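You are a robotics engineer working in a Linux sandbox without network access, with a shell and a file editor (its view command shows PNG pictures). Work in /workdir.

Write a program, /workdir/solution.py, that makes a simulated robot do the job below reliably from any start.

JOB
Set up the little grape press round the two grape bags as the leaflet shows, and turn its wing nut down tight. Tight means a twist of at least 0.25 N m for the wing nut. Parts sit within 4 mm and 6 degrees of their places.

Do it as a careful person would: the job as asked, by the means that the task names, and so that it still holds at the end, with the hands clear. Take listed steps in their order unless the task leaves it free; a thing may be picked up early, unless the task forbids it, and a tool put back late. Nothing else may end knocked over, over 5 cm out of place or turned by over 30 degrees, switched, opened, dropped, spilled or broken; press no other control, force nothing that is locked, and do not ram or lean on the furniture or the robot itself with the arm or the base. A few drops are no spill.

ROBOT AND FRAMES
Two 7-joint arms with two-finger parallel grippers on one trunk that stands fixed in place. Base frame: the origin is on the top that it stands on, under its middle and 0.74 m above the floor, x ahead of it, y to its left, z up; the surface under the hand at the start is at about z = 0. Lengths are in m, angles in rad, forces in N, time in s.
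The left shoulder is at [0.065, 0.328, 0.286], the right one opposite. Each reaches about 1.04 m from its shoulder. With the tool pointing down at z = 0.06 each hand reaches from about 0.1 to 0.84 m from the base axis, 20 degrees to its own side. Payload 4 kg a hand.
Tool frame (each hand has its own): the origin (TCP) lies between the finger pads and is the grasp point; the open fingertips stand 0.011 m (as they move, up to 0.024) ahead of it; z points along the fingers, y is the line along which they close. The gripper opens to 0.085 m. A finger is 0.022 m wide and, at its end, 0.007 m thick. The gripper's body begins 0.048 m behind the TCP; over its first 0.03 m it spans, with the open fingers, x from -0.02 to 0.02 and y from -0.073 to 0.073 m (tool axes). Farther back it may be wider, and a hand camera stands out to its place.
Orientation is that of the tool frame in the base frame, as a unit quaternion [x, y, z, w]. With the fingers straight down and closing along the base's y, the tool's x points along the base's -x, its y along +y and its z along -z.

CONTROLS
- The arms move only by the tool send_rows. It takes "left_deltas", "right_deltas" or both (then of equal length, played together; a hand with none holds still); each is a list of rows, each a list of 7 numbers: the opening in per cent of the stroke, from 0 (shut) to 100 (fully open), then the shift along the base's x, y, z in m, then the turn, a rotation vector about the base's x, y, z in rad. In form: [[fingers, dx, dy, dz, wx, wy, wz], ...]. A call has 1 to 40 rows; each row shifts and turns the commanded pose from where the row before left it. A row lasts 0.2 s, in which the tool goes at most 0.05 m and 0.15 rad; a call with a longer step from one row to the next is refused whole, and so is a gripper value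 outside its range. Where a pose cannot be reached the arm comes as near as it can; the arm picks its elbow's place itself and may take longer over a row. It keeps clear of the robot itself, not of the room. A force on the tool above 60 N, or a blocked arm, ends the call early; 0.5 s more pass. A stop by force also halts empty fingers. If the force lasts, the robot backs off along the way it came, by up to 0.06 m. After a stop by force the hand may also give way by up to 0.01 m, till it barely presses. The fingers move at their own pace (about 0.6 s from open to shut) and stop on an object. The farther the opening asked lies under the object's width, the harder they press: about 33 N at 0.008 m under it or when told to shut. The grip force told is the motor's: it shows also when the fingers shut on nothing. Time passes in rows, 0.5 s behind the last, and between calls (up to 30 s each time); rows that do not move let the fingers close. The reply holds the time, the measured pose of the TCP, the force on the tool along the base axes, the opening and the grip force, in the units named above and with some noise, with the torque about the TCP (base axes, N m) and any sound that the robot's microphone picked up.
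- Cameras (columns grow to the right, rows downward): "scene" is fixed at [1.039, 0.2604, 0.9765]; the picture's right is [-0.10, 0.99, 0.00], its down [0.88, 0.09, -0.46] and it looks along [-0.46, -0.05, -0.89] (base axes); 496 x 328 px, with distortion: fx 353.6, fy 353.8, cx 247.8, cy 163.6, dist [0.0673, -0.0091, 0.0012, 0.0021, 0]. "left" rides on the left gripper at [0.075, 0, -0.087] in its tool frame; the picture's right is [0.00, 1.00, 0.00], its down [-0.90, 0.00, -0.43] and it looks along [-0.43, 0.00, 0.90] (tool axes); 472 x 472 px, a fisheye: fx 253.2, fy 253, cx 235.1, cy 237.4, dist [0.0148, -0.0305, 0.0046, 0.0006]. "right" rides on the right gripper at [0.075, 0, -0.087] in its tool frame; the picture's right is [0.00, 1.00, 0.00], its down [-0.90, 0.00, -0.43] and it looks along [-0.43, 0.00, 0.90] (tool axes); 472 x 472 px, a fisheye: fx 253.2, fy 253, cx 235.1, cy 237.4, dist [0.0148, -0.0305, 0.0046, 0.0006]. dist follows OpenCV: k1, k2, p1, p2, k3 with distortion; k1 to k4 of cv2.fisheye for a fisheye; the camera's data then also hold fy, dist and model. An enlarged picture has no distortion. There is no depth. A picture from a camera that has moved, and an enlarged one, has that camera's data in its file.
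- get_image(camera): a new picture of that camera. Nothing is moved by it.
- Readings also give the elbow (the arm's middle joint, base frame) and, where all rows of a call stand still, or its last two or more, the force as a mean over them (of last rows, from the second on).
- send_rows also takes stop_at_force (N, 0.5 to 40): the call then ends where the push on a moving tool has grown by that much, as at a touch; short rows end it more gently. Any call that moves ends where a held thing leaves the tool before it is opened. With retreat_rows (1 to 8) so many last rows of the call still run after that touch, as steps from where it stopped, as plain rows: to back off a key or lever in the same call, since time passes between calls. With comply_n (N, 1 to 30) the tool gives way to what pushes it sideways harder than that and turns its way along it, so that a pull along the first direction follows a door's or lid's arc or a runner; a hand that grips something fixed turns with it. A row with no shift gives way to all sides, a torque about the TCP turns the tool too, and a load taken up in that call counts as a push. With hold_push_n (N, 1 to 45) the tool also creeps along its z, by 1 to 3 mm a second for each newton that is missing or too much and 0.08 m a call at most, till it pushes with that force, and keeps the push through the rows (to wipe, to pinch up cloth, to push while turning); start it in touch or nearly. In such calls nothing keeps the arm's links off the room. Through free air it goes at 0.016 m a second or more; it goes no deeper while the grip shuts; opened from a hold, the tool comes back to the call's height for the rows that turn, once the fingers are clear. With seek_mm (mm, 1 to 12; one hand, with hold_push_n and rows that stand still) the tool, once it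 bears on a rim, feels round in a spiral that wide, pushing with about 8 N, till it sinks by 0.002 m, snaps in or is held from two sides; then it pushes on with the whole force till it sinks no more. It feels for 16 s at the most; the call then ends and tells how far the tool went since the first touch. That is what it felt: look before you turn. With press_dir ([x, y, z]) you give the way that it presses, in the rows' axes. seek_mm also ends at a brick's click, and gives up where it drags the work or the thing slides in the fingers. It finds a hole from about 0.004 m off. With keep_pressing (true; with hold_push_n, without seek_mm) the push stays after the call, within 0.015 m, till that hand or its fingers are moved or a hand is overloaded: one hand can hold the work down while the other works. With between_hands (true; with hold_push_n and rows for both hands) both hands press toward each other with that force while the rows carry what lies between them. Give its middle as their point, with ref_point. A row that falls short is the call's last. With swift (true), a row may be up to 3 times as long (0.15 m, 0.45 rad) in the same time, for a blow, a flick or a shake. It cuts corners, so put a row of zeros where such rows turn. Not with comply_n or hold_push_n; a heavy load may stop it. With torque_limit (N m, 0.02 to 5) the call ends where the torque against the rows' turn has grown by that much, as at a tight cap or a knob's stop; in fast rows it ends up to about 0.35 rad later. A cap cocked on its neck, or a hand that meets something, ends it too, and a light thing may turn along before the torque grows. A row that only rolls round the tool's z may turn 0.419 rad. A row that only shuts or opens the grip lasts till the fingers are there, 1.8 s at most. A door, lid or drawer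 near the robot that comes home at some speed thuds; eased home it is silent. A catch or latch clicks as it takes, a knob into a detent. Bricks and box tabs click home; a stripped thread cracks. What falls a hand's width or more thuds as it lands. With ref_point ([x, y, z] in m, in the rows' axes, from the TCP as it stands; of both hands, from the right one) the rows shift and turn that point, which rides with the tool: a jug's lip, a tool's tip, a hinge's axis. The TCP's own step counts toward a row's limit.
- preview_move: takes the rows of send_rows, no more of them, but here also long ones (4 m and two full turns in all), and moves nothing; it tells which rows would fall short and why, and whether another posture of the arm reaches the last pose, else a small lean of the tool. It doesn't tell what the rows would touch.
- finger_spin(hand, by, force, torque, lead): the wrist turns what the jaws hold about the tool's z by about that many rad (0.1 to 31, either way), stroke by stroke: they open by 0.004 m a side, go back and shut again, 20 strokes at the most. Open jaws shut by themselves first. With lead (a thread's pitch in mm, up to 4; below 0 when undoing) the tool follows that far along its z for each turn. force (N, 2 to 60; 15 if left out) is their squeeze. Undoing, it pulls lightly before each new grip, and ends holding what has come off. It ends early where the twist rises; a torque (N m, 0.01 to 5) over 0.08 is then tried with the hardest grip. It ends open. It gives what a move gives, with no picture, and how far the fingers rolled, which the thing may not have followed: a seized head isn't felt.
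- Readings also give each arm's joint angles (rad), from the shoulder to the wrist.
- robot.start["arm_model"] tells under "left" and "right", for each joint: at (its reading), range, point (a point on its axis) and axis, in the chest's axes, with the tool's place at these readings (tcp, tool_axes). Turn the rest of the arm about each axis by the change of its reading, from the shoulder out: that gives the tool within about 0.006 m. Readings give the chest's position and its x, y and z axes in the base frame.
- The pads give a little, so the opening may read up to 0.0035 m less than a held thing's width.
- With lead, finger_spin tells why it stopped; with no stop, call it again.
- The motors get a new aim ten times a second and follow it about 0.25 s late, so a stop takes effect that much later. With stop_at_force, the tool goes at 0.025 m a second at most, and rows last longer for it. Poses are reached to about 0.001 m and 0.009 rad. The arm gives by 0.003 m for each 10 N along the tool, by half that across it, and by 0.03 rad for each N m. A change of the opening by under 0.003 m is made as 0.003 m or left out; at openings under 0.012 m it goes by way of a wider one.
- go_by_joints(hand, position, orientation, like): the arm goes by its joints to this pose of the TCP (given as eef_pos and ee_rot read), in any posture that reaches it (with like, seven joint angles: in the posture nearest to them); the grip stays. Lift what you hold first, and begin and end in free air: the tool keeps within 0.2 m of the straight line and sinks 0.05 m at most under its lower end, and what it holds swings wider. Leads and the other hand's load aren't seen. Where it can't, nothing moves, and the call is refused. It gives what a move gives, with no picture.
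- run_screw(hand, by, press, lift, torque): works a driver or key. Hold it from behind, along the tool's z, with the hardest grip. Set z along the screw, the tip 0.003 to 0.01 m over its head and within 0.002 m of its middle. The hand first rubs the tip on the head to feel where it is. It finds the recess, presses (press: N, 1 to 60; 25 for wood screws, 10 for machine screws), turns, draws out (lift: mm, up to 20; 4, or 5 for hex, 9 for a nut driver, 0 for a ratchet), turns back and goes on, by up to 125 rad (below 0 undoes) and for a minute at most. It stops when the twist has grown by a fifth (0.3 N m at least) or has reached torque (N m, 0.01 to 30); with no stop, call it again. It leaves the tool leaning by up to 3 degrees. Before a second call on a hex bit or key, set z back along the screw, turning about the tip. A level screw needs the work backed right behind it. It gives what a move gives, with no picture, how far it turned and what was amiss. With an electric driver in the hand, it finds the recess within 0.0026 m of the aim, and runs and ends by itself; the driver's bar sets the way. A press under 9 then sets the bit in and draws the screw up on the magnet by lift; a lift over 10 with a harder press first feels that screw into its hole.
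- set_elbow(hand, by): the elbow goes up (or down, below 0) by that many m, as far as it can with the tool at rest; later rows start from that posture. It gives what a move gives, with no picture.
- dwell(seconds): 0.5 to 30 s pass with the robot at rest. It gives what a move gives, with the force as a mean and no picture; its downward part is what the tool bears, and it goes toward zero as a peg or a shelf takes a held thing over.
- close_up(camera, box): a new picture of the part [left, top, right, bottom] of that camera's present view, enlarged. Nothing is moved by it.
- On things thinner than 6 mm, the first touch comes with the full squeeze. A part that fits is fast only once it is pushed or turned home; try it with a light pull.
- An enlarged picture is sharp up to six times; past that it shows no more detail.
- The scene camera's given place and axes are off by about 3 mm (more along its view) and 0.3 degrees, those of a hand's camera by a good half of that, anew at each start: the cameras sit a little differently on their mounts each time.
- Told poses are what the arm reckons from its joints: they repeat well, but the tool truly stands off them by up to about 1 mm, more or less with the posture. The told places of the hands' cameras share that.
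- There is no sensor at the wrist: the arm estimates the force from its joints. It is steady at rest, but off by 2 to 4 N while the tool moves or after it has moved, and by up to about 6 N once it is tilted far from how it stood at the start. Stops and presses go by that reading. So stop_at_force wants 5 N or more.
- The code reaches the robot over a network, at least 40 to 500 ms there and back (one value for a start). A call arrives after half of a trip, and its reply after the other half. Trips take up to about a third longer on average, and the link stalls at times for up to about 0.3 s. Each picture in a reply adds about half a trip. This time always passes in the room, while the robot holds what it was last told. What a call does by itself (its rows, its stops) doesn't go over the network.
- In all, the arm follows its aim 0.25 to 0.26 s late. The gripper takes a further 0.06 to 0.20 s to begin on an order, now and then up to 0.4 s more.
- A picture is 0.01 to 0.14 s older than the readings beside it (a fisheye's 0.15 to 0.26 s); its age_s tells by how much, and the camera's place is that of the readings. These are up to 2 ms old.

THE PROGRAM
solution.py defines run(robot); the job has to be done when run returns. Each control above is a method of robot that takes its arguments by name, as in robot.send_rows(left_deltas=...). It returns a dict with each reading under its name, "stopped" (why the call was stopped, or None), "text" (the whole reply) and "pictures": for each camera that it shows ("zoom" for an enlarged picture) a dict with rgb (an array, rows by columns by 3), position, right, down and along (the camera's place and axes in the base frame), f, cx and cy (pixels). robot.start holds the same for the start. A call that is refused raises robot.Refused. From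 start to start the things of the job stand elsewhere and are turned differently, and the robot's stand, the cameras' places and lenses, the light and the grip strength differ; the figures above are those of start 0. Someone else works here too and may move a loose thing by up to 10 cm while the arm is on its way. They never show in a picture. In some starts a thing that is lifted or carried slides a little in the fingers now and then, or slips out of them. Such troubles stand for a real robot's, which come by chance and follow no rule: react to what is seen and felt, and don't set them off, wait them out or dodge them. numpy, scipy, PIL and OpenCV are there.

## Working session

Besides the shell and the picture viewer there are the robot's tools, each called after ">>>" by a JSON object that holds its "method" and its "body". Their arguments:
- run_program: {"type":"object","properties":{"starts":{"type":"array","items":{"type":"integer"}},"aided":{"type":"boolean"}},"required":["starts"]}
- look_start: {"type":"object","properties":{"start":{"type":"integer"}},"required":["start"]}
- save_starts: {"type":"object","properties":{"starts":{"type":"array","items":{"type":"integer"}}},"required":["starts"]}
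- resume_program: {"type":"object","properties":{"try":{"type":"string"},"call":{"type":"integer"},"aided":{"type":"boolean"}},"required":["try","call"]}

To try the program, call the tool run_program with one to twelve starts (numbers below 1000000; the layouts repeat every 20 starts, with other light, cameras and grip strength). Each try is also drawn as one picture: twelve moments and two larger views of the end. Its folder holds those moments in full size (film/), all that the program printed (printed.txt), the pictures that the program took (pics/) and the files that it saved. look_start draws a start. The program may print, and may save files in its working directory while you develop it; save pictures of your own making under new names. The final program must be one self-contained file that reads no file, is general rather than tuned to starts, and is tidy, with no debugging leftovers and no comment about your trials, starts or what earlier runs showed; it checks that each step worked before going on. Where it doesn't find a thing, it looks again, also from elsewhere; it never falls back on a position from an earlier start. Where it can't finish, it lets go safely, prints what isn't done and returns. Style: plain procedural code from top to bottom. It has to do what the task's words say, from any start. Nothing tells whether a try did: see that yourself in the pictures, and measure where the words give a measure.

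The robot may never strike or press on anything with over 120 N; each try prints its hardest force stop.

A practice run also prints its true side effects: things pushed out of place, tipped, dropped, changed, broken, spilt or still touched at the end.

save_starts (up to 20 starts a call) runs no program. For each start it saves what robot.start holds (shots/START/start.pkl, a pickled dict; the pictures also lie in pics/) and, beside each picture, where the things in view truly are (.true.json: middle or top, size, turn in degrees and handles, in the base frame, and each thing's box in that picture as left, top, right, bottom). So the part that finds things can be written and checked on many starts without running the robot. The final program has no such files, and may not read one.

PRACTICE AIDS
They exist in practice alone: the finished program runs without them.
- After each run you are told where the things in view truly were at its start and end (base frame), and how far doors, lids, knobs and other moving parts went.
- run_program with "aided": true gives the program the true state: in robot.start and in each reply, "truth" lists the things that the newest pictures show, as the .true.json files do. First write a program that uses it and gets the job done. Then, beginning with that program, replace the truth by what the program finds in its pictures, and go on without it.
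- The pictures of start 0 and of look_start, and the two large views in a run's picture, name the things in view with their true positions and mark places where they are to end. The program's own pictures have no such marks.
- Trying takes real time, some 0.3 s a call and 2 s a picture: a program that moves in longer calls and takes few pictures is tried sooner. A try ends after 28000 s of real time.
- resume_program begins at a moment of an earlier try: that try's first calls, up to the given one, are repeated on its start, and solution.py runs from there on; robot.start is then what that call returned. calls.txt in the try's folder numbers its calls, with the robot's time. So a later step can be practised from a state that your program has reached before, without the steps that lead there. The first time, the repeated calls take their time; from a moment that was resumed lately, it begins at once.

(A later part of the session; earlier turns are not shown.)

View /workdir/v/a.png

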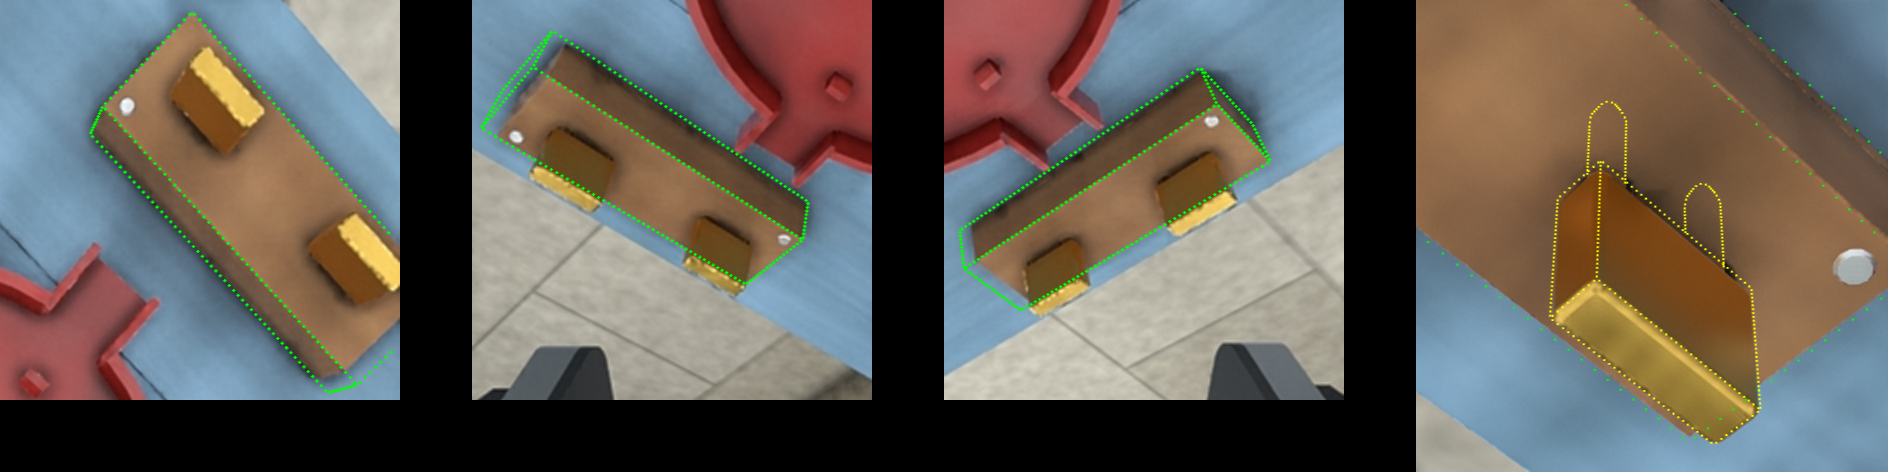

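```bash
cd /workdir && ls -la . src runs && cat src/a_geom.py
```

```text
.:
total 20336
drwxr-xr-x  8 agent agent     4096 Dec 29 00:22 .
drwxr-xr-x 22 root  root      4096 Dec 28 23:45 ..
-rw-r--r--  1 agent agent     2022 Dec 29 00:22 dev.py
-rw-r--r--  1 agent agent 20749430 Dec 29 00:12 model_fit.pkl
-rw-r--r--  1 agent agent      423 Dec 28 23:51 mont.py
drwxr-xr-x  2 agent agent     4096 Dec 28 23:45 pics
drwxr-xr-x  9 agent agent     4096 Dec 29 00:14 runs
drwxr-xr-x 22 agent agent     4096 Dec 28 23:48 shots
-rw-r--r--  1 agent agent     4391 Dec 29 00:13 solution.py
drwxr-xr-x  2 agent agent     4096 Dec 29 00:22 src
drwxr-xr-x  3 agent agent     4096 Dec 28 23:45 start0
-rw-r--r--  1 agent agent     2306 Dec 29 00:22 t_col.py
-rw-r--r--  1 agent agent     1172 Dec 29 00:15 t_grip.py
-rw-r--r--  1 agent agent     1342 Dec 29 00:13 t_leaf.py
-rw-r--r--  1 agent agent     3737 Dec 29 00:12 t_model.py
-rw-r--r--  1 agent agent     1644 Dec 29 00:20 t_pole.py
drwxr-xr-x  2 agent agent     4096 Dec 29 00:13 v

runs:
total 36
drwxr-xr-x 9 agent agent 4096 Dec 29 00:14 .
drwxr-xr-x 8 agent agent 4096 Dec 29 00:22 ..
drwxr-xr-x 3 agent agent 4096 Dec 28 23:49 002_start1
drwxr-xr-x 4 agent agent 4096 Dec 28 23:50 003_start0
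drwxr-xr-x 4 agent agent 4096 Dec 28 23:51 004_start1
drwxr-xr-x 4 agent agent 4096 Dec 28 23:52 005_start0
drwxr-xr-x 4 agent agent 4096 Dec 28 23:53 006_start0
drwxr-xr-x 4 agent agent 4096 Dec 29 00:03 007_start0
drwxr-xr-x 4 agent agent 4096 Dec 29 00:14 008_start1

src:
total 48
drwxr-xr-x 2 agent agent 4096 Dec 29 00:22 .
drwxr-xr-x 8 agent agent 4096 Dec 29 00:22 ..
-rw-r--r-- 1 agent agent 5776 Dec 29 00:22 a_geom.py
-rw-r--r-- 1 agent agent 7471 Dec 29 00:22 b_shapes.py
-rw-r--r-- 1 agent agent 8599 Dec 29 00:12 c_fit.py
-rw-r--r-- 1 agent agent 2966 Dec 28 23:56 x_basic.py
-rw-r--r-- 1 agent agent 1425 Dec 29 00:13 x_explore.py
-rw-r--r-- 1 agent agent 3030 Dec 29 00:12 x_param.py
import functools
import itertools

import cv2
import numpy as np
from scipy.spatial.transform import Rotation

UP = np.array([0.0, 0.0, 1.0])
HANDS = ("left", "right")
CONTRAST = np.array([[0.33, 1.0, 0.0], [0.33, -1.0, -1.0], [0.33, 0.0, 1.0]], np.float32)


# ---------------------------------------------------------------- poses

def unit(v):
    v = np.asarray(v, float)
    return v / (np.linalg.norm(v, axis=-1, keepdims=True) + 1e-12)


def turn(vec):
    """Rotation matrix of a rotation vector."""
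    return cv2.Rodrigues(np.asarray(vec, float))[0]


def rotvec(R):
    return Rotation.from_matrix(R).as_rotvec()


def pose(p=(0, 0, 0), R=np.eye(3)):
    T = np.eye(4)
    T[:3, :3], T[:3, 3] = R, p
    return T


def flat(x, y, z=0.0, yaw=0.0):
    return pose((x, y, z), turn((0, 0, yaw)))


def inv(T):
    return pose(-T[:3, :3].T @ T[:3, 3], T[:3, :3].T)


def apply(T, points):
    return np.asarray(points, float) @ T[:3, :3].T + T[:3, 3]


def shifted(T, by):
    return pose(T[:3, 3] + by, T[:3, :3])


def twisted(T, twist, about):
    """T shifted by twist[:3] and turned by twist[3:] about a point."""
    R = turn(twist[3:])
    return pose(about + twist[:3] + R @ (T[:3, 3] - about), R @ T[:3, :3])


def yaw_of(T):
    return np.arctan2(T[1, 0], T[0, 0])


def wrap(angle, period=2 * np.pi):
    return (angle + period / 2) % period - period / 2


def gap(A, B):
    """Distance and angle between two poses."""
    return np.linalg.norm(A[:3, 3] - B[:3, 3]), np.linalg.norm(rotvec(A[:3, :3].T @ B[:3, :3]))


# ---------------------------------------------------------------- solids

def loft(rings, colour, solid=True, edges=True):
    """A piece stretched over rings of equally many corners: its faces, edges and corners."""
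    V = np.array(rings, float)
    caps = [unit(np.cross(r - r.mean(0), np.roll(r, -1, 0) - r.mean(0)).sum(0)) for r in (V[0], V[-1])]
    if caps[1] @ (V[-1].mean(0) - V[0].mean(0)) < 0:
        return loft(V[:, ::-1], colour, solid, edges)
    W = np.roll(V, -1, 1)
    side = unit(np.cross(W[1:] - V[:-1], V[1:] - W[:-1]))
    faces = np.concatenate([np.broadcast_to(-caps[0], V[:1].shape), side, np.broadcast_to(caps[1], V[:1].shape)])
    lines = np.concatenate([np.stack([V, W, faces[:-1], faces[1:]], 2).reshape(-1, 4, 3),
                            np.stack([V[:-1], V[1:], side, np.roll(side, 1, 1)], 2).reshape(-1, 4, 3)])
    corners = V.reshape(-1, 3)
    normals = np.concatenate([[-caps[0], caps[1]], side.reshape(-1, 3)])
    return {"corners": corners, "normals": normals, "offsets": (corners @ normals.T).max(0), "colour": colour,
            "solid": solid, "lines": lines if edges else lines[:0], "middle": corners.mean(0),
            "radius": np.linalg.norm(corners - corners.mean(0), axis=1).max()}


def prism(outline, z0, z1, colour, place=np.eye(4), **options):
    rings = [apply(place, np.c_[outline, np.broadcast_to(z, len(outline))]) for z in (z0, z1)]
    return loft(rings, colour, **options)


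def rectangle(x0, x1, y0, y1):
    return np.array([[x0, y0], [x1, y0], [x1, y1], [x0, y1]])


def arc(radius, a0, a1, count):
    a = np.linspace(a0, a1, count)
    return radius * np.c_[np.cos(a), np.sin(a)]


def circle(radius, count=24, at=(0, 0)):
    return arc(radius, 0, 2 * np.pi, count + 1)[:-1] + at


def bore(outline, z):
    """The rim of a hole in a face that looks up."""
    piece = prism(outline, z - 1e-4, z, None, solid=False)
    top = piece["lines"][len(outline):2 * len(outline)].copy()
    top[:, 2] = unit(UP + 0.02 * top[:, 2])
    return dict(piece, lines=top, hole=True)


def model(pieces, spacing=0.003):
    """Pieces joined to a model, with points sampled along their edges."""
    lines = np.concatenate([p["lines"] for p in pieces])
    owner = np.concatenate([np.full(len(p["lines"]), i) for i, p in enumerate(pieces)])
    bend = np.array([-1 if p.get("smooth") else 2 if p.get("hole") else 0.6 for p in pieces])
    crease = (lines[:, 2] * lines[:, 3]).sum(1) < bend[owner]
    counts = np.maximum(1, np.round(np.linalg.norm(lines[:, 1] - lines[:, 0], axis=1) / spacing)).astype(int)
    line = np.repeat(np.arange(len(lines)), counts)
    part = np.concatenate([(np.arange(n) + 0.5) / n for n in counts] + [np.zeros(0)])
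    corners = np.concatenate([p["corners"] for p in pieces])
    middle = (corners.min(0) + corners.max(0)) / 2
    return {"pieces": pieces, "line": line, "part": part, "owner": owner[line], "crease": crease[line],
            "points": lines[line, 0] + part[:, None] * (lines[line, 1] - lines[line, 0]),
            "runs": unit(lines[line, 1] - lines[line, 0]), "faces": lines[line, 2:],
            "corners": corners, "middle": middle, "radius": np.linalg.norm(corners - middle, axis=1).max()}


def hidden(points, eye, blockers):
    """Which points lie behind a solid of the blockers (model, pose, growth), seen from the eye."""
    out = np.zeros(len(points), bool)
    for shape, T, growth in blockers:
        back = inv(T)
        e = apply(back, eye)
        rays = apply(back, points) - e
        length = np.linalg.norm(rays, axis=1)
        rays /= length[:, None]
        for piece in shape["pieces"]:
            if not piece["solid"]:
                continue
            to = piece["middle"] - e
            near = np.flatnonzero(~out & (to @ to - (rays @ to) ** 2 < (piece["radius"] + abs(growth)) ** 2))
            if len(near):
                slope = rays[near] @ piece["normals"].T
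                cross = (piece["offsets"] + growth - piece["normals"] @ e) / np.where(slope == 0, 1e-12, slope)
                enter = np.where(slope < 0, cross, 0).max(1)
                leave = np.where(slope >= 0, cross, 9).min(1)
                out[near] = enter < np.minimum(leave, length[near] - 0.0005)
    return out
```

```bash
cd /workdir && cat src/b_shapes.py && cat src/c_fit.py
```

```text
# ---------------------------------------------------------------- the parts and the gripper

FLOOR, SPINDLE_TOP = 0.037, 0.209
EYE = np.array([0.0855, 0.011, 0.086])
PIN_LENGTH = 0.027


def pan_pieces():
    south = -np.pi / 2
    outer = np.r_[[[0.0178, -0.135]], arc(0.11, south + 0.162, south + 2 * np.pi - 0.162, 48), [[-0.0178, -0.135]]]
    inner = np.r_[[[-0.014, -0.135]], arc(0.1047, south + 2 * np.pi - 0.134, south + 0.134, 48), [[0.014, -0.135]]]
    pieces = [prism(np.r_[outer, inner], np.repeat([0.042, FLOOR], 50), 0.0554, "red", solid=False),
              prism(circle(0.107), 0.03, FLOOR, "red", edges=False),
              loft([np.c_[circle(r, 16), np.full(16, z)] for r, z in
                    ((0.007, FLOOR), (0.007, SPINDLE_TOP - 0.004), (0.005, SPINDLE_TOP))], "pale")]
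    for side in (1, -1):
        pieces += [prism(rectangle(0.077, 0.083, -0.0048, 0.0048), FLOOR, 0.048, "red", flat(0, 0, 0, -side * south + a))
                   for a in np.radians([-50, 0, 50])]
        pieces.append(prism(rectangle(side * 0.064, side * 0.078, -0.0022, 0.0022), FLOOR, 0.0437, "red"))
    return pieces


def half_pieces():
    pieces = [prism(rectangle(0.065, 0.0732, -0.009, 0.009), 0, 0.1, "wood", flat(0, 0, 0, a))
              for a in np.linspace(0.1873, np.pi - 0.1873, 10)]
    hoop = np.r_[arc(0.0754, 0.045, np.pi - 0.045, 25), arc(0.072, np.pi - 0.045, 0.045, 25)]
    pieces += [prism(hoop, z, z + 0.014, "dark", solid=False) for z in (0.012, 0.0723)]
    for side in (1, -1):
        at = (side * EYE[0], EYE[1])
        pieces += [prism(circle(0.007, 16, at), 0.064, EYE[2], "dark"), bore(circle(0.0036, 16, at), EYE[2])]
    return pieces


def bag_pieces():
    oval = np.sign(circle(1)) * np.abs(circle(1)) ** 0.773
    bag = loft([np.c_[oval * (a, b), np.full(24, z)] for a, b, z in
                ((0.037, 0.0166, 0), (0.0437, 0.0199, 0.007), (0.046, 0.0208, 0.025), (0.0437, 0.0199, 0.044),
                 (0.037, 0.017, 0.05))], "purple")
    return [dict(bag, smooth=True)]


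def staple_pieces():
    pins = [loft([np.c_[circle(r, 10, (0, y)), np.full(10, z)] for r, z in
                  ((0.0015, 0), (0.003, 0.004), (0.003, PIN_LENGTH))], "pale") for y in (EYE[1], -EYE[1])]
    return [prism(rectangle(-0.0047, 0.0047, -0.0165, 0.0165), PIN_LENGTH, 0.057, "yellow"), *pins]


def board_pieces():
    outline = np.r_[arc(0.063, 0.031, np.pi - 0.031, 25), rectangle(-0.009, 0.009, 0.002, 0.009)[[0, 3, 2, 1]]]
    return [prism(outline, 0, 0.012, "wood"), prism(rectangle(-0.043, 0.043, 0.019, 0.039), 0.012, 0.03, "wood")]


def nut_pieces():
    wing = np.array([[0.015, 0.0075], [0.0457, 0.0154], [0.0478, 0.0308], [0.0364, 0.0326], [0.015, 0.0225]])
    wings = [loft([np.c_[side * wing[:, 0], np.full(5, y), wing[:, 1]] for y in (-0.0058, 0.0058)], "red")
             for side in (1, -1)]
    return [prism(circle(0.017, 32), 0, 0.028, "red"), bore(circle(0.0073), 0.028), *wings]


def leaflet_pieces():
    face = pose((0, -0.0965, 0), turn((np.pi / 3, 0, 0)))
    rungs = np.linspace(0, 0.305, 7)
    pieces = [prism(rectangle(-0.21, 0.21, a, b), -0.002, 0, "pale", face) for a, b in zip(rungs, rungs[1:])]
    drawings = [(x, y, 0.025) for x in (-0.154, -0.052, 0.05, 0.152) for y in (0.125, 0.217)]
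    for x, y, r in drawings + [(-0.156, 0.022, 0.018), (-0.026, 0.047, 0.028), (0.127, 0.052, 0.03)]:
        pieces.append(prism(circle(r, 10, (x, y)), 0, 0.001, "print", face, solid=False, edges=False))
    return pieces


SHAPES = {
    "pan": model(pan_pieces()),
    "bag": model(bag_pieces(), 0.002),
    "half": model(half_pieces()),
    "staple": model(staple_pieces(), 0.001),
    "board": model(board_pieces(), 0.002),
    "block": model([prism(rectangle(-0.045, 0.045, -0.011, 0.011), 0, 0.022, "wood")], 0.002),
    "plate": model([prism(circle(0.044, 48), 0, 0.006, "dark"), prism(circle(0.018, 32), 0.006, 0.026, "dark"),
                    bore(circle(0.0076), 0.026)], 0.002),
    "nut": model(nut_pieces(), 0.002),
    "holder": model([prism(rectangle(-0.079, 0.079, -0.025, 0.025), 0, 0.03, "wood")]),
    "leaflet": model(leaflet_pieces(), 0.01),
}


def linkage(width):
    """The angle of the finger links, and how far the finger tips stand ahead of the TCP, at an opening."""
    angle = np.arcsin((width / 2 - 0.0057) / 0.0575)
    return angle, 0.0575 * np.cos(angle) - 0.0331


def link_piece(a, b, radius, half_a, half_b):
    """A gripper link between two joints (y, z), half_a and half_b wide along the tool's x."""
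    run = unit(np.subtract(b, a)) * radius
    out = np.array([run[1], -run[0]])
    outline = np.array([a - run + out / 2, a + out, b + out, b + run + out / 2,
                        b + run - out / 2, b - out, a - out, a - run - out / 2])
    halves = np.array([half_a, half_a, half_b, half_b, half_b, half_b, half_a, half_a])
    return loft([np.c_[s * halves, outline] for s in (-1, 1)], "dark")


@functools.lru_cache(maxsize=None)
def gripper_at(millimetres):
    y = millimetres / 2000
    angle, tip = linkage(2 * y)
    knuckle = np.array([y + 0.0075, tip - 0.0445])
    heel = knuckle + (0.018, -0.0065)
    crank = np.array([0.0306, -0.0836])
    crank_end = crank + 0.0318 * np.array([np.cos(0.57 - angle), np.sin(0.57 - angle)])
    back = np.array([[y + 0.007, tip - 0.0065], [y + 0.0135, tip - 0.0065], heel + 0.004, heel + (0.004, -0.005),
                     knuckle - 0.005])
    pieces = [loft([np.c_[rectangle(-a, a, -b, b), np.full(4, z)] for a, b, z in
                    ((0.012, 0.021, -0.049), (0.026, 0.043, -0.083), (0.034, 0.038, -0.105))], "dark"),
              prism(circle(0.039, 12), -0.17, -0.105, "dark"), prism(circle(0.046, 12), -0.3, -0.17, "dark"),
              prism(rectangle(-0.054, -0.03, -0.018, 0.018), -0.124, -0.085, "dark"),
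              prism(rectangle(0.04, 0.1, -0.016, 0.016), -0.13, -0.085, "dark", solid=False),
              prism(rectangle(0.03, 0.08, -0.046, 0.046), -0.17, -0.14, "dark")]
    for side in (np.array([1, 1]), np.array([-1, 1])):
        pad = rectangle(y, y + 0.007, tip - 0.0375, tip)
        pieces += [loft([np.c_[np.full(len(shape), x), shape * side] for x in (-half, half)], "dark")
                   for shape, half in ((pad, 0.011), (back, 0.0075))]
        pieces += [link_piece(side * (0.0132, -0.0776), side * knuckle, 0.006, 0.0195, 0.0135),
                   link_piece(side * crank_end, side * heel, 0.006, 0.0135, 0.0135),
                   link_piece(side * crank, side * crank_end, 0.009, 0.006, 0.006)]
    return model(pieces, 1.0)


def gripper(width):
    return gripper_at(int(round(1000 * np.clip(width, 0, 0.085))))


def skin(shape):
    """Points all over a model's surface, closer together on its small pieces."""
    if "skin" not in shape:
        points = [shape["corners"]]
        for piece in shape["pieces"]:
            step = np.clip(piece["radius"] / 10, 0.002, 0.009)
            for a, b in piece["lines"][:, :2]:
                points.append(np.linspace(a, b, int(np.linalg.norm(b - a) / step) + 2))
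            if piece["solid"]:
                low, high = piece["corners"].min(0), piece["corners"].max(0)
                grid = np.stack(np.meshgrid(*map(np.arange, low, high, [1.5 * step] * 3)), -1).reshape(-1, 3)
                depth = (piece["offsets"] - grid @ piece["normals"].T).min(1)
                points.append(grid[(depth >= 0) & (depth < 1.5 * step)])
        shape["skin"] = np.concatenate(points)
    return shape["skin"]


# ---------------------------------------------------------------- fitting models to pictures

def project(view, points):
    """Pixels of points given in the base frame."""
    x, y, z = apply(inv(view["pose"]), np.atleast_2d(points)).T
    k = view.get("dist")
    if view.get("model") == "fisheye":
        r = np.hypot(x, y) + 1e-12
        a = np.arctan2(r, z)
        scale = a * (1 + a * a * (k[0] + a * a * (k[1] + a * a * (k[2] + a * a * k[3])))) / r
        u, v = x * scale, y * scale
    else:
        u, v = x / np.maximum(z, 1e-3), y / np.maximum(z, 1e-3)
        if k is not None:
            r2 = np.minimum(u * u + v * v, 2.0)
            scale = 1 + r2 * (k[0] + r2 * (k[1] + r2 * k[4]))
            u, v = (u * scale + 2 * k[2] * u * v + k[3] * (r2 + 2 * u * u),
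                    v * scale + 2 * k[3] * u * v + k[2] * (r2 + 2 * v * v))
    return np.stack([view["cx"] + view["f"] * u, view["cy"] + view.get("fy", view["f"]) * v], 1)


def in_picture(view, pixels, border=3):
    rows, cols = view["rgb"].shape[:2]
    inside = ((pixels >= border) & (pixels <= np.array([cols, rows]) - 1 - border)).all(1)
    if view.get("model") == "fisheye":
        inside &= np.hypot(pixels[:, 0] - view["cx"], pixels[:, 1] - view["cy"]) < 1.08 * view["f"]
    return inside


def sample(image, pixels):
    flat_pixels = np.asarray(pixels, np.float32).reshape(-1, 2)
    padded = np.resize(flat_pixels, (len(flat_pixels) // 1000 + 1, 1000, 2))
    values = cv2.remap(image, padded, None, cv2.INTER_LINEAR, borderMode=cv2.BORDER_REPLICATE)
    return values.reshape(-1, *image.shape[2:])[:len(flat_pixels)].reshape(*pixels.shape[:-1], *image.shape[2:])


def seen_edges(view, shape, T, blockers=()):
    """Indices of the model's edge points that a view shows."""
    eye = view["pose"][:3, 3]
    facing = np.einsum("nfk,nk->nf", shape["faces"], apply(inv(T), eye) - shape["points"]) > 0
    index = np.flatnonzero((facing[:, 0] != facing[:, 1]) | (shape["crease"] & facing[:, 0]))
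    index = index[in_picture(view, project(view, apply(T, shape["points"][index])))]
    blockers = [(shape, T, -0.0002), *blockers, *view.get("blockers", ())]
    return index[~hidden(apply(T, shape["points"][index]), eye, blockers)]


def edge_profiles(view, shape, T, reach, blockers=()):
    """Contrast across each visible edge, out to reach metres on either side, and how a shift moves the edge."""
    index = seen_edges(view, shape, T, blockers)
    points = apply(T, shape["points"][index])
    pixels = project(view, points)
    moves = np.stack([project(view, points + 1e-5 * axis) - pixels for axis in np.eye(3)], 2) / 1e-5
    along = np.einsum("nij,nj->ni", moves, shape["runs"][index] @ T[:3, :3].T)
    scale = np.linalg.norm(moves, axis=(1, 2)) / np.sqrt(2)
    keep = np.linalg.norm(along, axis=1) > 0.25 * scale
    if keep.sum() < 5:
        return None
    index, points, pixels, moves, along = index[keep], points[keep], pixels[keep], moves[keep], unit(along[keep])
    across = np.stack([along[:, 1], -along[:, 0]], 1)
    scale = float(np.median(scale))
    step = max(0.6, reach * scale / 28)
    count = int(max(6, reach * scale / step)) + 2
    offsets = step * np.arange(-count, count + 1)
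    image = cv2.GaussianBlur(view["rgb"].astype(np.float32), (0, 0), max(0.7, 0.7 * step))
    line = pixels[:, None] + offsets[None, :, None] * across[:, None]
    spread = max(1.0, 0.001 * scale)
    colour = sum(sample(image, line + s * spread * along[:, None]) for s in (-1, 0, 1)) / 3
    change = (colour[:, 2:] - colour[:, :-2]) @ CONTRAST / (colour[:, 1:-1].mean(2, keepdims=True) + 25)
    strength = np.linalg.norm(change, axis=2) * max(1.0, 1.1 / step)
    return {"index": index, "points": points, "pixels": pixels, "across": across, "strength": strength, "step": step,
            "scale": scale, "slope": np.einsum("ni,nij->nj", across, moves)}


def edge_peaks(profile):
    """Offsets in pixels of the contrast peaks across each edge, and how much each counts (0 to 1)."""
    s = profile["strength"]
    before, here, after = s[:, :-2], s[:, 1:-1], s[:, 2:]
    fine = np.clip(0.5 * (before - after) / np.minimum(before - 2 * here + after, -1e-9), -0.5, 0.5)
    offsets = (np.arange(here.shape[1]) - here.shape[1] // 2 + fine) * profile["step"]
    weight = here ** 2 / (here ** 2 + 0.07 ** 2) * (0.6 + 0.4 * here / (here + 0.3))
    return offsets, np.where((here >= before) & (here > after), weight, 0)


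def pull(profile, moved, width):
    """For edges moved by so many pixels: what is left to the nearest good peak, and its weight."""
    if "peaks" not in profile:
        profile["peaks"] = edge_peaks(profile)
    offsets, weight = profile["peaks"]
    rest = offsets - moved[:, None]
    near = weight * np.exp(-0.5 * (rest / width) ** 2)
    rows, best = np.arange(len(rest)), near.argmax(1)
    return rest[rows, best], near[rows, best]


def twist_slope(profile, about):
    return np.c_[profile["slope"], np.cross(profile["points"] - about, profile["slope"])]


def freedom(shifts, turns, axes=np.eye(3)):
    """Twists by which a pose is unsure: shifts along and turns (degrees) about the given axes."""
    spans = np.zeros((6, 6))
    spans[:3, :3], spans[3:, 3:] = axes * shifts, axes * np.radians(turns)
    return spans[:, np.abs(spans).sum(0) > 0]


def coarse_search(profiles, spans, about, size):
    """The twist, out of a grid over the three widest freedoms, that lays the most edges on contrast."""
    moves = np.linalg.norm(spans[:3], axis=0) + size * np.linalg.norm(spans[3:], axis=0)
    wide = np.argsort(-moves)[:3]
    cell = max(0.0006, (np.prod(2 * moves[wide]) / 6000) ** (1 / len(wide)))
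    grid = np.array(list(itertools.product(*[np.linspace(-1, 1, 2 * int(m / cell) + 1) * (m >= cell)
                                             for m in moves[wide]])))
    twists = grid @ spans[:, wide].T
    total, count = np.zeros(len(grid)), 0
    for profile in profiles:
        some = slice(None, None, len(profile["index"]) // 300 + 1)
        offsets, weight = (a[some] for a in edge_peaks(profile))
        width = max(0.6 * cell * profile["scale"] / profile["step"], 1.0)
        places = np.arange(weight.shape[1])
        near = (weight[:, None, :] * np.exp(-0.5 * ((places[:, None] - places) / width) ** 2)).max(2)
        near[:, [0, -1]] = 0
        moved = twist_slope(profile, about)[some] @ twists.T / profile["step"] + len(places) // 2
        total += np.take_along_axis(near, np.clip(np.rint(moved), 0, len(places) - 1).astype(int), 1).sum(0)
        count += len(near)
    return twists[np.argmax(total / count - 0.02 * (grid ** 2).sum(1))]


def fit(views, shape, T, spans, blockers=(), about=None, search=True):
    """Moves a model within its freedoms till its edges lie on those in the views.

    Returns the pose, the share of its visible edge points that found an edge, and their number."""
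    start, anchor = T, shape["middle"] if about is None else apply(inv(T), about)
    size = 0.7 * shape["radius"]
    for span in ((spans, 0.4 * spans) if search else ()):
        about = apply(T, anchor)
        reach = np.linalg.norm(span[:3], axis=0).max() * 1.4 + size * np.linalg.norm(span[3:], axis=0).max()
        profiles = [p for p in (edge_profiles(v, shape, T, reach + 0.001, blockers) for v in views) if p]
        if profiles:
            T = twisted(T, coarse_search(profiles, span, about, size), about)
    share, count = 0.0, 0
    for width in (0.0009, 0.0005, 0.00035):
        about = apply(T, anchor)
        profiles = [p for p in (edge_profiles(v, shape, T, 4 * width, blockers) for v in views) if p]
        if not profiles:
            return start, 0.0, 0
        so_far = np.r_[about - apply(start, anchor), rotvec(T[:3, :3] @ start[:3, :3].T)]
        so_far = np.linalg.lstsq(spans, so_far, rcond=None)[0]
        x = np.zeros(spans.shape[1])
        for _ in range(5):
            normal, right, found = 4 * np.eye(len(x)), -4 * (so_far + x), []
            for profile in profiles:
                slope = twist_slope(profile, about) @ spans
                pixels = max(width * profile["scale"], 0.8)
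                rest, weight = pull(profile, slope @ x, pixels)
                found.append(weight)
                weight = weight / max(0.0007 * profile["scale"], 1.5) ** 2
                normal += slope.T @ (weight[:, None] * slope)
                right += slope.T @ (weight * rest)
            x += np.linalg.solve(normal, right)
        T = twisted(T, spans @ x, about)
        share, count = np.mean(np.concatenate(found) > 0.15), sum(map(len, found))
    return T, share, count
```

```bash
cd /workdir && cat dev.py src/x_basic.py src/x_explore.py && cat solution.py | tail -80
```

```text
import pickle,json,glob,sys,time
from PIL import Image
def load(*names):
    for n in names: exec(compile(open(f'/workdir/src/{n}.py').read(),n,'exec'),G)
G={}
def mkview(pic,cam=None):
    import numpy as np
    from scipy.spatial.transform import Rotation
    v=dict(pic); R=Rotation.from_matrix(np.stack([pic['right'],pic['down'],pic['along']],1)).as_matrix()
    v['pose']=G['pose'](pic['position'],R); v['camera']=cam
    return v
def overlay(view,items,sc=2,blockers=()):
    import numpy as np,cv2
    im=cv2.resize(view['rgb'],None,fx=sc,fy=sc,interpolation=cv2.INTER_CUBIC)
    for k,(m,T) in enumerate(items):
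        i=G['seen_edges'](view,m,T,blockers)
        if not len(i): continue
        for p in G['project'](view,G['apply'](T,m['points'][i])):
            cv2.circle(im,(int(((p[0]+.5)*sc-.5)*16),int(((p[1]+.5)*sc-.5)*16)),int(8*sc),[(0,255,0),(255,255,0),(0,255,255)][k%3],-1,cv2.LINE_AA,4)
    return im
def sheet(ims,cols,name,sc=1):
    w=max(i.shape[1] for i in ims);h=max(i.shape[0] for i in ims)
    M=Image.new('RGB',(w*cols,h*((len(ims)+cols-1)//cols)))
    for i,m in enumerate(ims): M.paste(Image.fromarray(m),((i%cols)*w,(i//cols)*h))
    if sc!=1: M=M.resize((int(M.width*sc),int(M.height*sc)),Image.LANCZOS)
    M.save('/workdir/v/'+name)
NAME={'press pan':'pan','basket half':'half','staple':'staple','grape bag':'bag','press board':'board','press block':'block','thrust plate':'plate','wing nut':'nut','leaflet':'leaflet'}
def truth_poses(things):
    import numpy as np
    out=[]
    for t in things:
        k=NAME.get(t['name'])
        if not k: continue
        m=G['SHAPES'][k]['middle'] if k!='leaflet' else np.zeros(3)
        out.append((k,G['flat'](*t['centre'][:2],t['foot_top_z'][0],np.radians(t['yaw']))@G['flat'](-m[0],-m[1]),t))
    return out
def start_truth(s):
    seen={}
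    for c in ('scene','left','right'):
        for t in json.load(open(f'/workdir/shots/{s}/pics/000_{c}.true.json'))['things']: seen[tuple(t['centre'])]=t
    return truth_poses(seen.values())
import numpy as np, cv2, pickle
from scipy.spatial.transform import Rotation as Rot
def rz(a): return Rot.from_rotvec([0,0,a]).as_matrix()
def rotm(axis,a):
    x,y,z=axis; K=np.array([[0,-z,y],[z,0,-x],[-y,x,0]]); return np.eye(3)+np.sin(a)*K+(1-np.cos(a))*K@K
def mk(R,p):
    T=np.eye(4);T[:3,:3]=R;T[:3,3]=p;return T
def project(pic,P):
    d=np.atleast_2d(P)-pic['position']; x=d@pic['right'];y=d@pic['down'];z=d@pic['along']
    k=pic.get('dist'); fy=pic.get('fy',pic['f'])
    if k is None: a,b=x/z,y/z
    elif pic['model']=='fisheye':
        r=np.hypot(x,y)+1e-12;th=np.arctan2(r,z)
        td=th*(1+k[0]*th**2+k[1]*th**4+k[2]*th**6+k[3]*th**8); a,b=td*x/r,td*y/r
    else:
        x,y=x/z,y/z;r2=x*x+y*y;g=1+k[0]*r2+k[1]*r2**2+k[4]*r2**3
        a=x*g+2*k[2]*x*y+k[3]*(r2+2*x*x);b=y*g+k[2]*(r2+2*y*y)+2*k[3]*x*y
    return np.stack([pic['cx']+pic['f']*a,pic['cy']+fy*b],-1)
def fk(arm,q):
    R=np.eye(3);p=np.zeros(3);ax=[];pt=[]
    for i in range(7):
        a=np.array(arm['axis'][i]);a=a/np.linalg.norm(a);c=np.array(arm['point'][i])+[0,0,0.2858]
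        ax.append(R@a);pt.append(R@c+p)
        Q=rotm(a,q[i]-arm['at'][i]); p=p+R@(c-Q@c);R=R@Q
    return mk(R@np.array(arm['tool_axes']).T,R@(np.array(arm['tcp'])+[0,0,0.2858])+p),np.array(ax),np.array(pt)
def ik(arm,T,q):
    q=np.array(q,float);lo,hi=np.array(arm['range']).T
    for it in range(80):
        F,ax,pt=fk(arm,q)
        e=np.r_[T[:3,3]-F[:3,3],0.3*Rot.from_matrix(T[:3,:3]@F[:3,:3].T).as_rotvec()]
        if np.linalg.norm(e)<3e-4 and it>5: return q
        J=np.r_[np.cross(ax,F[:3,3]-pt).T,0.3*ax.T]
        Ji=J.T@np.linalg.inv(J@J.T+1e-4*np.eye(6))
        n=np.zeros(7);n[2]=-0.3*q[2]*(it<20)
        d=Ji@e+n-Ji@(J@n); d*=min(1,0.4/np.abs(d).max())
        q=q+d; q[6]=(q[6]+np.pi)%(2*np.pi)-np.pi; q[:6]=np.clip(q[:6],lo[:6]+.03,hi[:6]-.03)
    return None
def ik0(arm,T):
    b=np.array(arm['point'][0]);w=T[:3,3]-0.31*T[:3,2]
    az=np.arctan2(w[1]-b[1],w[0]-b[0])*arm['axis'][0][2]
    q=ik(arm,T,[az,0.3,0,1.5,0,1.3,0])
    return None if q is None or abs(q[6])>3.0 else q
CT=np.stack([[0,1,0],[-0.902,0,-0.432],[-0.432,0,0.902]],1)
def look_pose(c,az,el,dist,off=0):
    al=-np.array([np.cos(el)*np.cos(az),np.cos(el)*np.sin(az),np.sin(el)])
    right=np.array([np.sin(az),-np.cos(az),0]); 
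    out=[]
    for s in (1,-1):
        Rc=np.stack([s*right,np.cross(al,s*right),al],1)
        Rc=Rc@rotm([1,0,0],-off)
        R=Rot.from_matrix(Rc@CT.T).as_matrix()
        out.append(mk(R,c-al*dist-R@[0.075,0,-0.087]))
    return sorted(out,key=lambda T:T[2,2])
def zoom(robot,cam,pic,c,rad):
    u=np.cross(c-pic['position'],[0.1,0.2,1]);u/=np.linalg.norm(u);v=np.cross(u,c-pic['position']);v/=np.linalg.norm(v)
    a=np.linspace(0,6.28,12)[:,None]
    p=project(pic,c+rad*(np.cos(a)*u+np.sin(a)*v));H,W=pic['rgb'].shape[:2]
    lo=np.maximum(p.min(0),0);hi=np.minimum(p.max(0),[W,H])
    return robot.close_up(camera=cam,box=[int(lo[0]),int(lo[1]),int(hi[0]),int(hi[1])])
def run(robot):
    st=robot.start; AM=st['arm_model']; tr=st['truth']; log=[]
    def go(h,T):
        q=ik0(AM[h],T)
        try:
            r=robot.go_by_joints(hand=h,position=T[:3,3].tolist(),orientation=Rot.from_matrix(T[:3,:3]).as_quat().tolist(),**({} if q is None else {'like':q.tolist()}))
        except robot.Refused as e: print(e); return False
        print(h,r[h+'_joint angles'],r['t'],r['stopped'])
        return True
    robot.send_rows(right_deltas=[[100,0,-0.03,0.01,0,0,0]]*8,left_deltas=[[100,0,0.0,0.015,0,0,0]]*8)
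    sc=robot.get_image(camera='scene')['pictures']['scene']
    p=np.array([0.62,0.22,0.27]); v=sc['position']-(p+[0,0,0.06]); v/=np.linalg.norm(v)
    z=np.array([0,0,-1.]);z-=v*(z@v);z/=np.linalg.norm(z)
    for name,x in (('front',-v),('side',np.cross(z,v))):
        R=np.stack([x,np.cross(z,x),z],1)
        go('left',mk(R,p))
        for w in ((100,50,26,9,0) if name=='front' else (100,26)):
            robot.send_rows(left_deltas=[[w,0,0,0,0,0,0]]*4)
            r=zoom(robot,'scene',sc,p-0.06*z,0.095 if name=='front' else 0.125); log.append((name,w,r))
            if name=='front':
                r=robot.get_image(camera='left'); log.append(('hand',w,r))
                r=robot.close_up(camera='left',box=[86,200,386,400]); log.append(('handzoom',w,r))
    r=robot.send_rows(left_deltas=[[26,0,0,0,0,0,0]]);print(r['text'])
    pickle.dump(log,open('explore.pkl','wb'))
def rotm(axis,a):
    x,y,z=axis; K=np.array([[0,-z,y],[z,0,-x],[-y,x,0]]); return np.eye(3)+np.sin(a)*K+(1-np.cos(a))*K@K
def mk(R,p):
    T=np.eye(4);T[:3,:3]=R;T[:3,3]=p;return T
def project(pic,P):
    d=np.atleast_2d(P)-pic['position']; x=d@pic['right'];y=d@pic['down'];z=d@pic['along']
    k=pic.get('dist'); fy=pic.get('fy',pic['f'])
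    if k is None: a,b=x/z,y/z
    elif pic['model']=='fisheye':
        r=np.hypot(x,y)+1e-12;th=np.arctan2(r,z)
        td=th*(1+k[0]*th**2+k[1]*th**4+k[2]*th**6+k[3]*th**8); a,b=td*x/r,td*y/r
    else:
        x,y=x/z,y/z;r2=x*x+y*y;g=1+k[0]*r2+k[1]*r2**2+k[4]*r2**3
        a=x*g+2*k[2]*x*y+k[3]*(r2+2*x*x);b=y*g+k[2]*(r2+2*y*y)+2*k[3]*x*y
    return np.stack([pic['cx']+pic['f']*a,pic['cy']+fy*b],-1)
def fk(arm,q):
    R=np.eye(3);p=np.zeros(3);ax=[];pt=[]
    for i in range(7):
        a=np.array(arm['axis'][i]);a=a/np.linalg.norm(a);c=np.array(arm['point'][i])+[0,0,0.2858]
        ax.append(R@a);pt.append(R@c+p)
        Q=rotm(a,q[i]-arm['at'][i]); p=p+R@(c-Q@c);R=R@Q
    return mk(R@np.array(arm['tool_axes']).T,R@(np.array(arm['tcp'])+[0,0,0.2858])+p),np.array(ax),np.array(pt)
def ik(arm,T,q):
    q=np.array(q,float);lo,hi=np.array(arm['range']).T
    for it in range(80):
        F,ax,pt=fk(arm,q)
        e=np.r_[T[:3,3]-F[:3,3],0.3*Rot.from_matrix(T[:3,:3]@F[:3,:3].T).as_rotvec()]
        if np.linalg.norm(e)<3e-4 and it>5: return q
        J=np.r_[np.cross(ax,F[:3,3]-pt).T,0.3*ax.T]
        Ji=J.T@np.linalg.inv(J@J.T+1e-4*np.eye(6))
        n=np.zeros(7);n[2]=-0.3*q[2]*(it<20)
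        d=Ji@e+n-Ji@(J@n); d*=min(1,0.4/np.abs(d).max())
        q=q+d; q[6]=(q[6]+np.pi)%(2*np.pi)-np.pi; q[:6]=np.clip(q[:6],lo[:6]+.03,hi[:6]-.03)
    return None
def ik0(arm,T):
    b=np.array(arm['point'][0]);w=T[:3,3]-0.31*T[:3,2]
    az=np.arctan2(w[1]-b[1],w[0]-b[0])*arm['axis'][0][2]
    q=ik(arm,T,[az,0.3,0,1.5,0,1.3,0])
    return None if q is None or abs(q[6])>3.0 else q
CT=np.stack([[0,1,0],[-0.902,0,-0.432],[-0.432,0,0.902]],1)
def look_pose(c,az,el,dist,off=0):
    al=-np.array([np.cos(el)*np.cos(az),np.cos(el)*np.sin(az),np.sin(el)])
    right=np.array([np.sin(az),-np.cos(az),0]); 
    out=[]
    for s in (1,-1):
        Rc=np.stack([s*right,np.cross(al,s*right),al],1)
        Rc=Rc@rotm([1,0,0],-off)
        R=Rot.from_matrix(Rc@CT.T).as_matrix()
        out.append(mk(R,c-al*dist-R@[0.075,0,-0.087]))
    return sorted(out,key=lambda T:T[2,2])
def zoom(robot,cam,pic,c,rad):
    u=np.cross(c-pic['position'],[0.1,0.2,1]);u/=np.linalg.norm(u);v=np.cross(u,c-pic['position']);v/=np.linalg.norm(v)
    a=np.linspace(0,6.28,12)[:,None]
    p=project(pic,c+rad*(np.cos(a)*u+np.sin(a)*v));H,W=pic['rgb'].shape[:2]
    lo=np.maximum(p.min(0),0);hi=np.minimum(p.max(0),[W,H])
    return robot.close_up(camera=cam,box=[int(lo[0]),int(lo[1]),int(hi[0]),int(hi[1])])
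def run(robot):
    st=robot.start; AM=st['arm_model']; tr=st['truth']; log=[]
    def go(h,T):
        q=ik0(AM[h],T)
        try:
            r=robot.go_by_joints(hand=h,position=T[:3,3].tolist(),orientation=Rot.from_matrix(T[:3,:3]).as_quat().tolist(),**({} if q is None else {'like':q.tolist()}))
        except robot.Refused as e: print(e); return False
        print(h,r[h+'_joint angles'],r['t'],r['stopped'])
        return True
    robot.send_rows(right_deltas=[[100,0,-0.03,0.01,0,0,0]]*8,left_deltas=[[100,0,0.0,0.015,0,0,0]]*8)
    sc=robot.get_image(camera='scene')['pictures']['scene']
    p=np.array([0.62,0.22,0.27]); v=sc['position']-(p+[0,0,0.06]); v/=np.linalg.norm(v)
    z=np.array([0,0,-1.]);z-=v*(z@v);z/=np.linalg.norm(z)
    for name,x in (('front',-v),('side',np.cross(z,v))):
        R=np.stack([x,np.cross(z,x),z],1)
        go('left',mk(R,p))
        for w in ((100,50,26,9,0) if name=='front' else (100,26)):
            robot.send_rows(left_deltas=[[w,0,0,0,0,0,0]]*4)
            r=zoom(robot,'scene',sc,p-0.06*z,0.095 if name=='front' else 0.125); log.append((name,w,r))
            if name=='front':
                r=robot.get_image(camera='left'); log.append(('hand',w,r))
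                r=robot.close_up(camera='left',box=[86,200,386,400]); log.append(('handzoom',w,r))
    r=robot.send_rows(left_deltas=[[26,0,0,0,0,0,0]]);print(r['text'])
    pickle.dump(log,open('explore.pkl','wb'))
```

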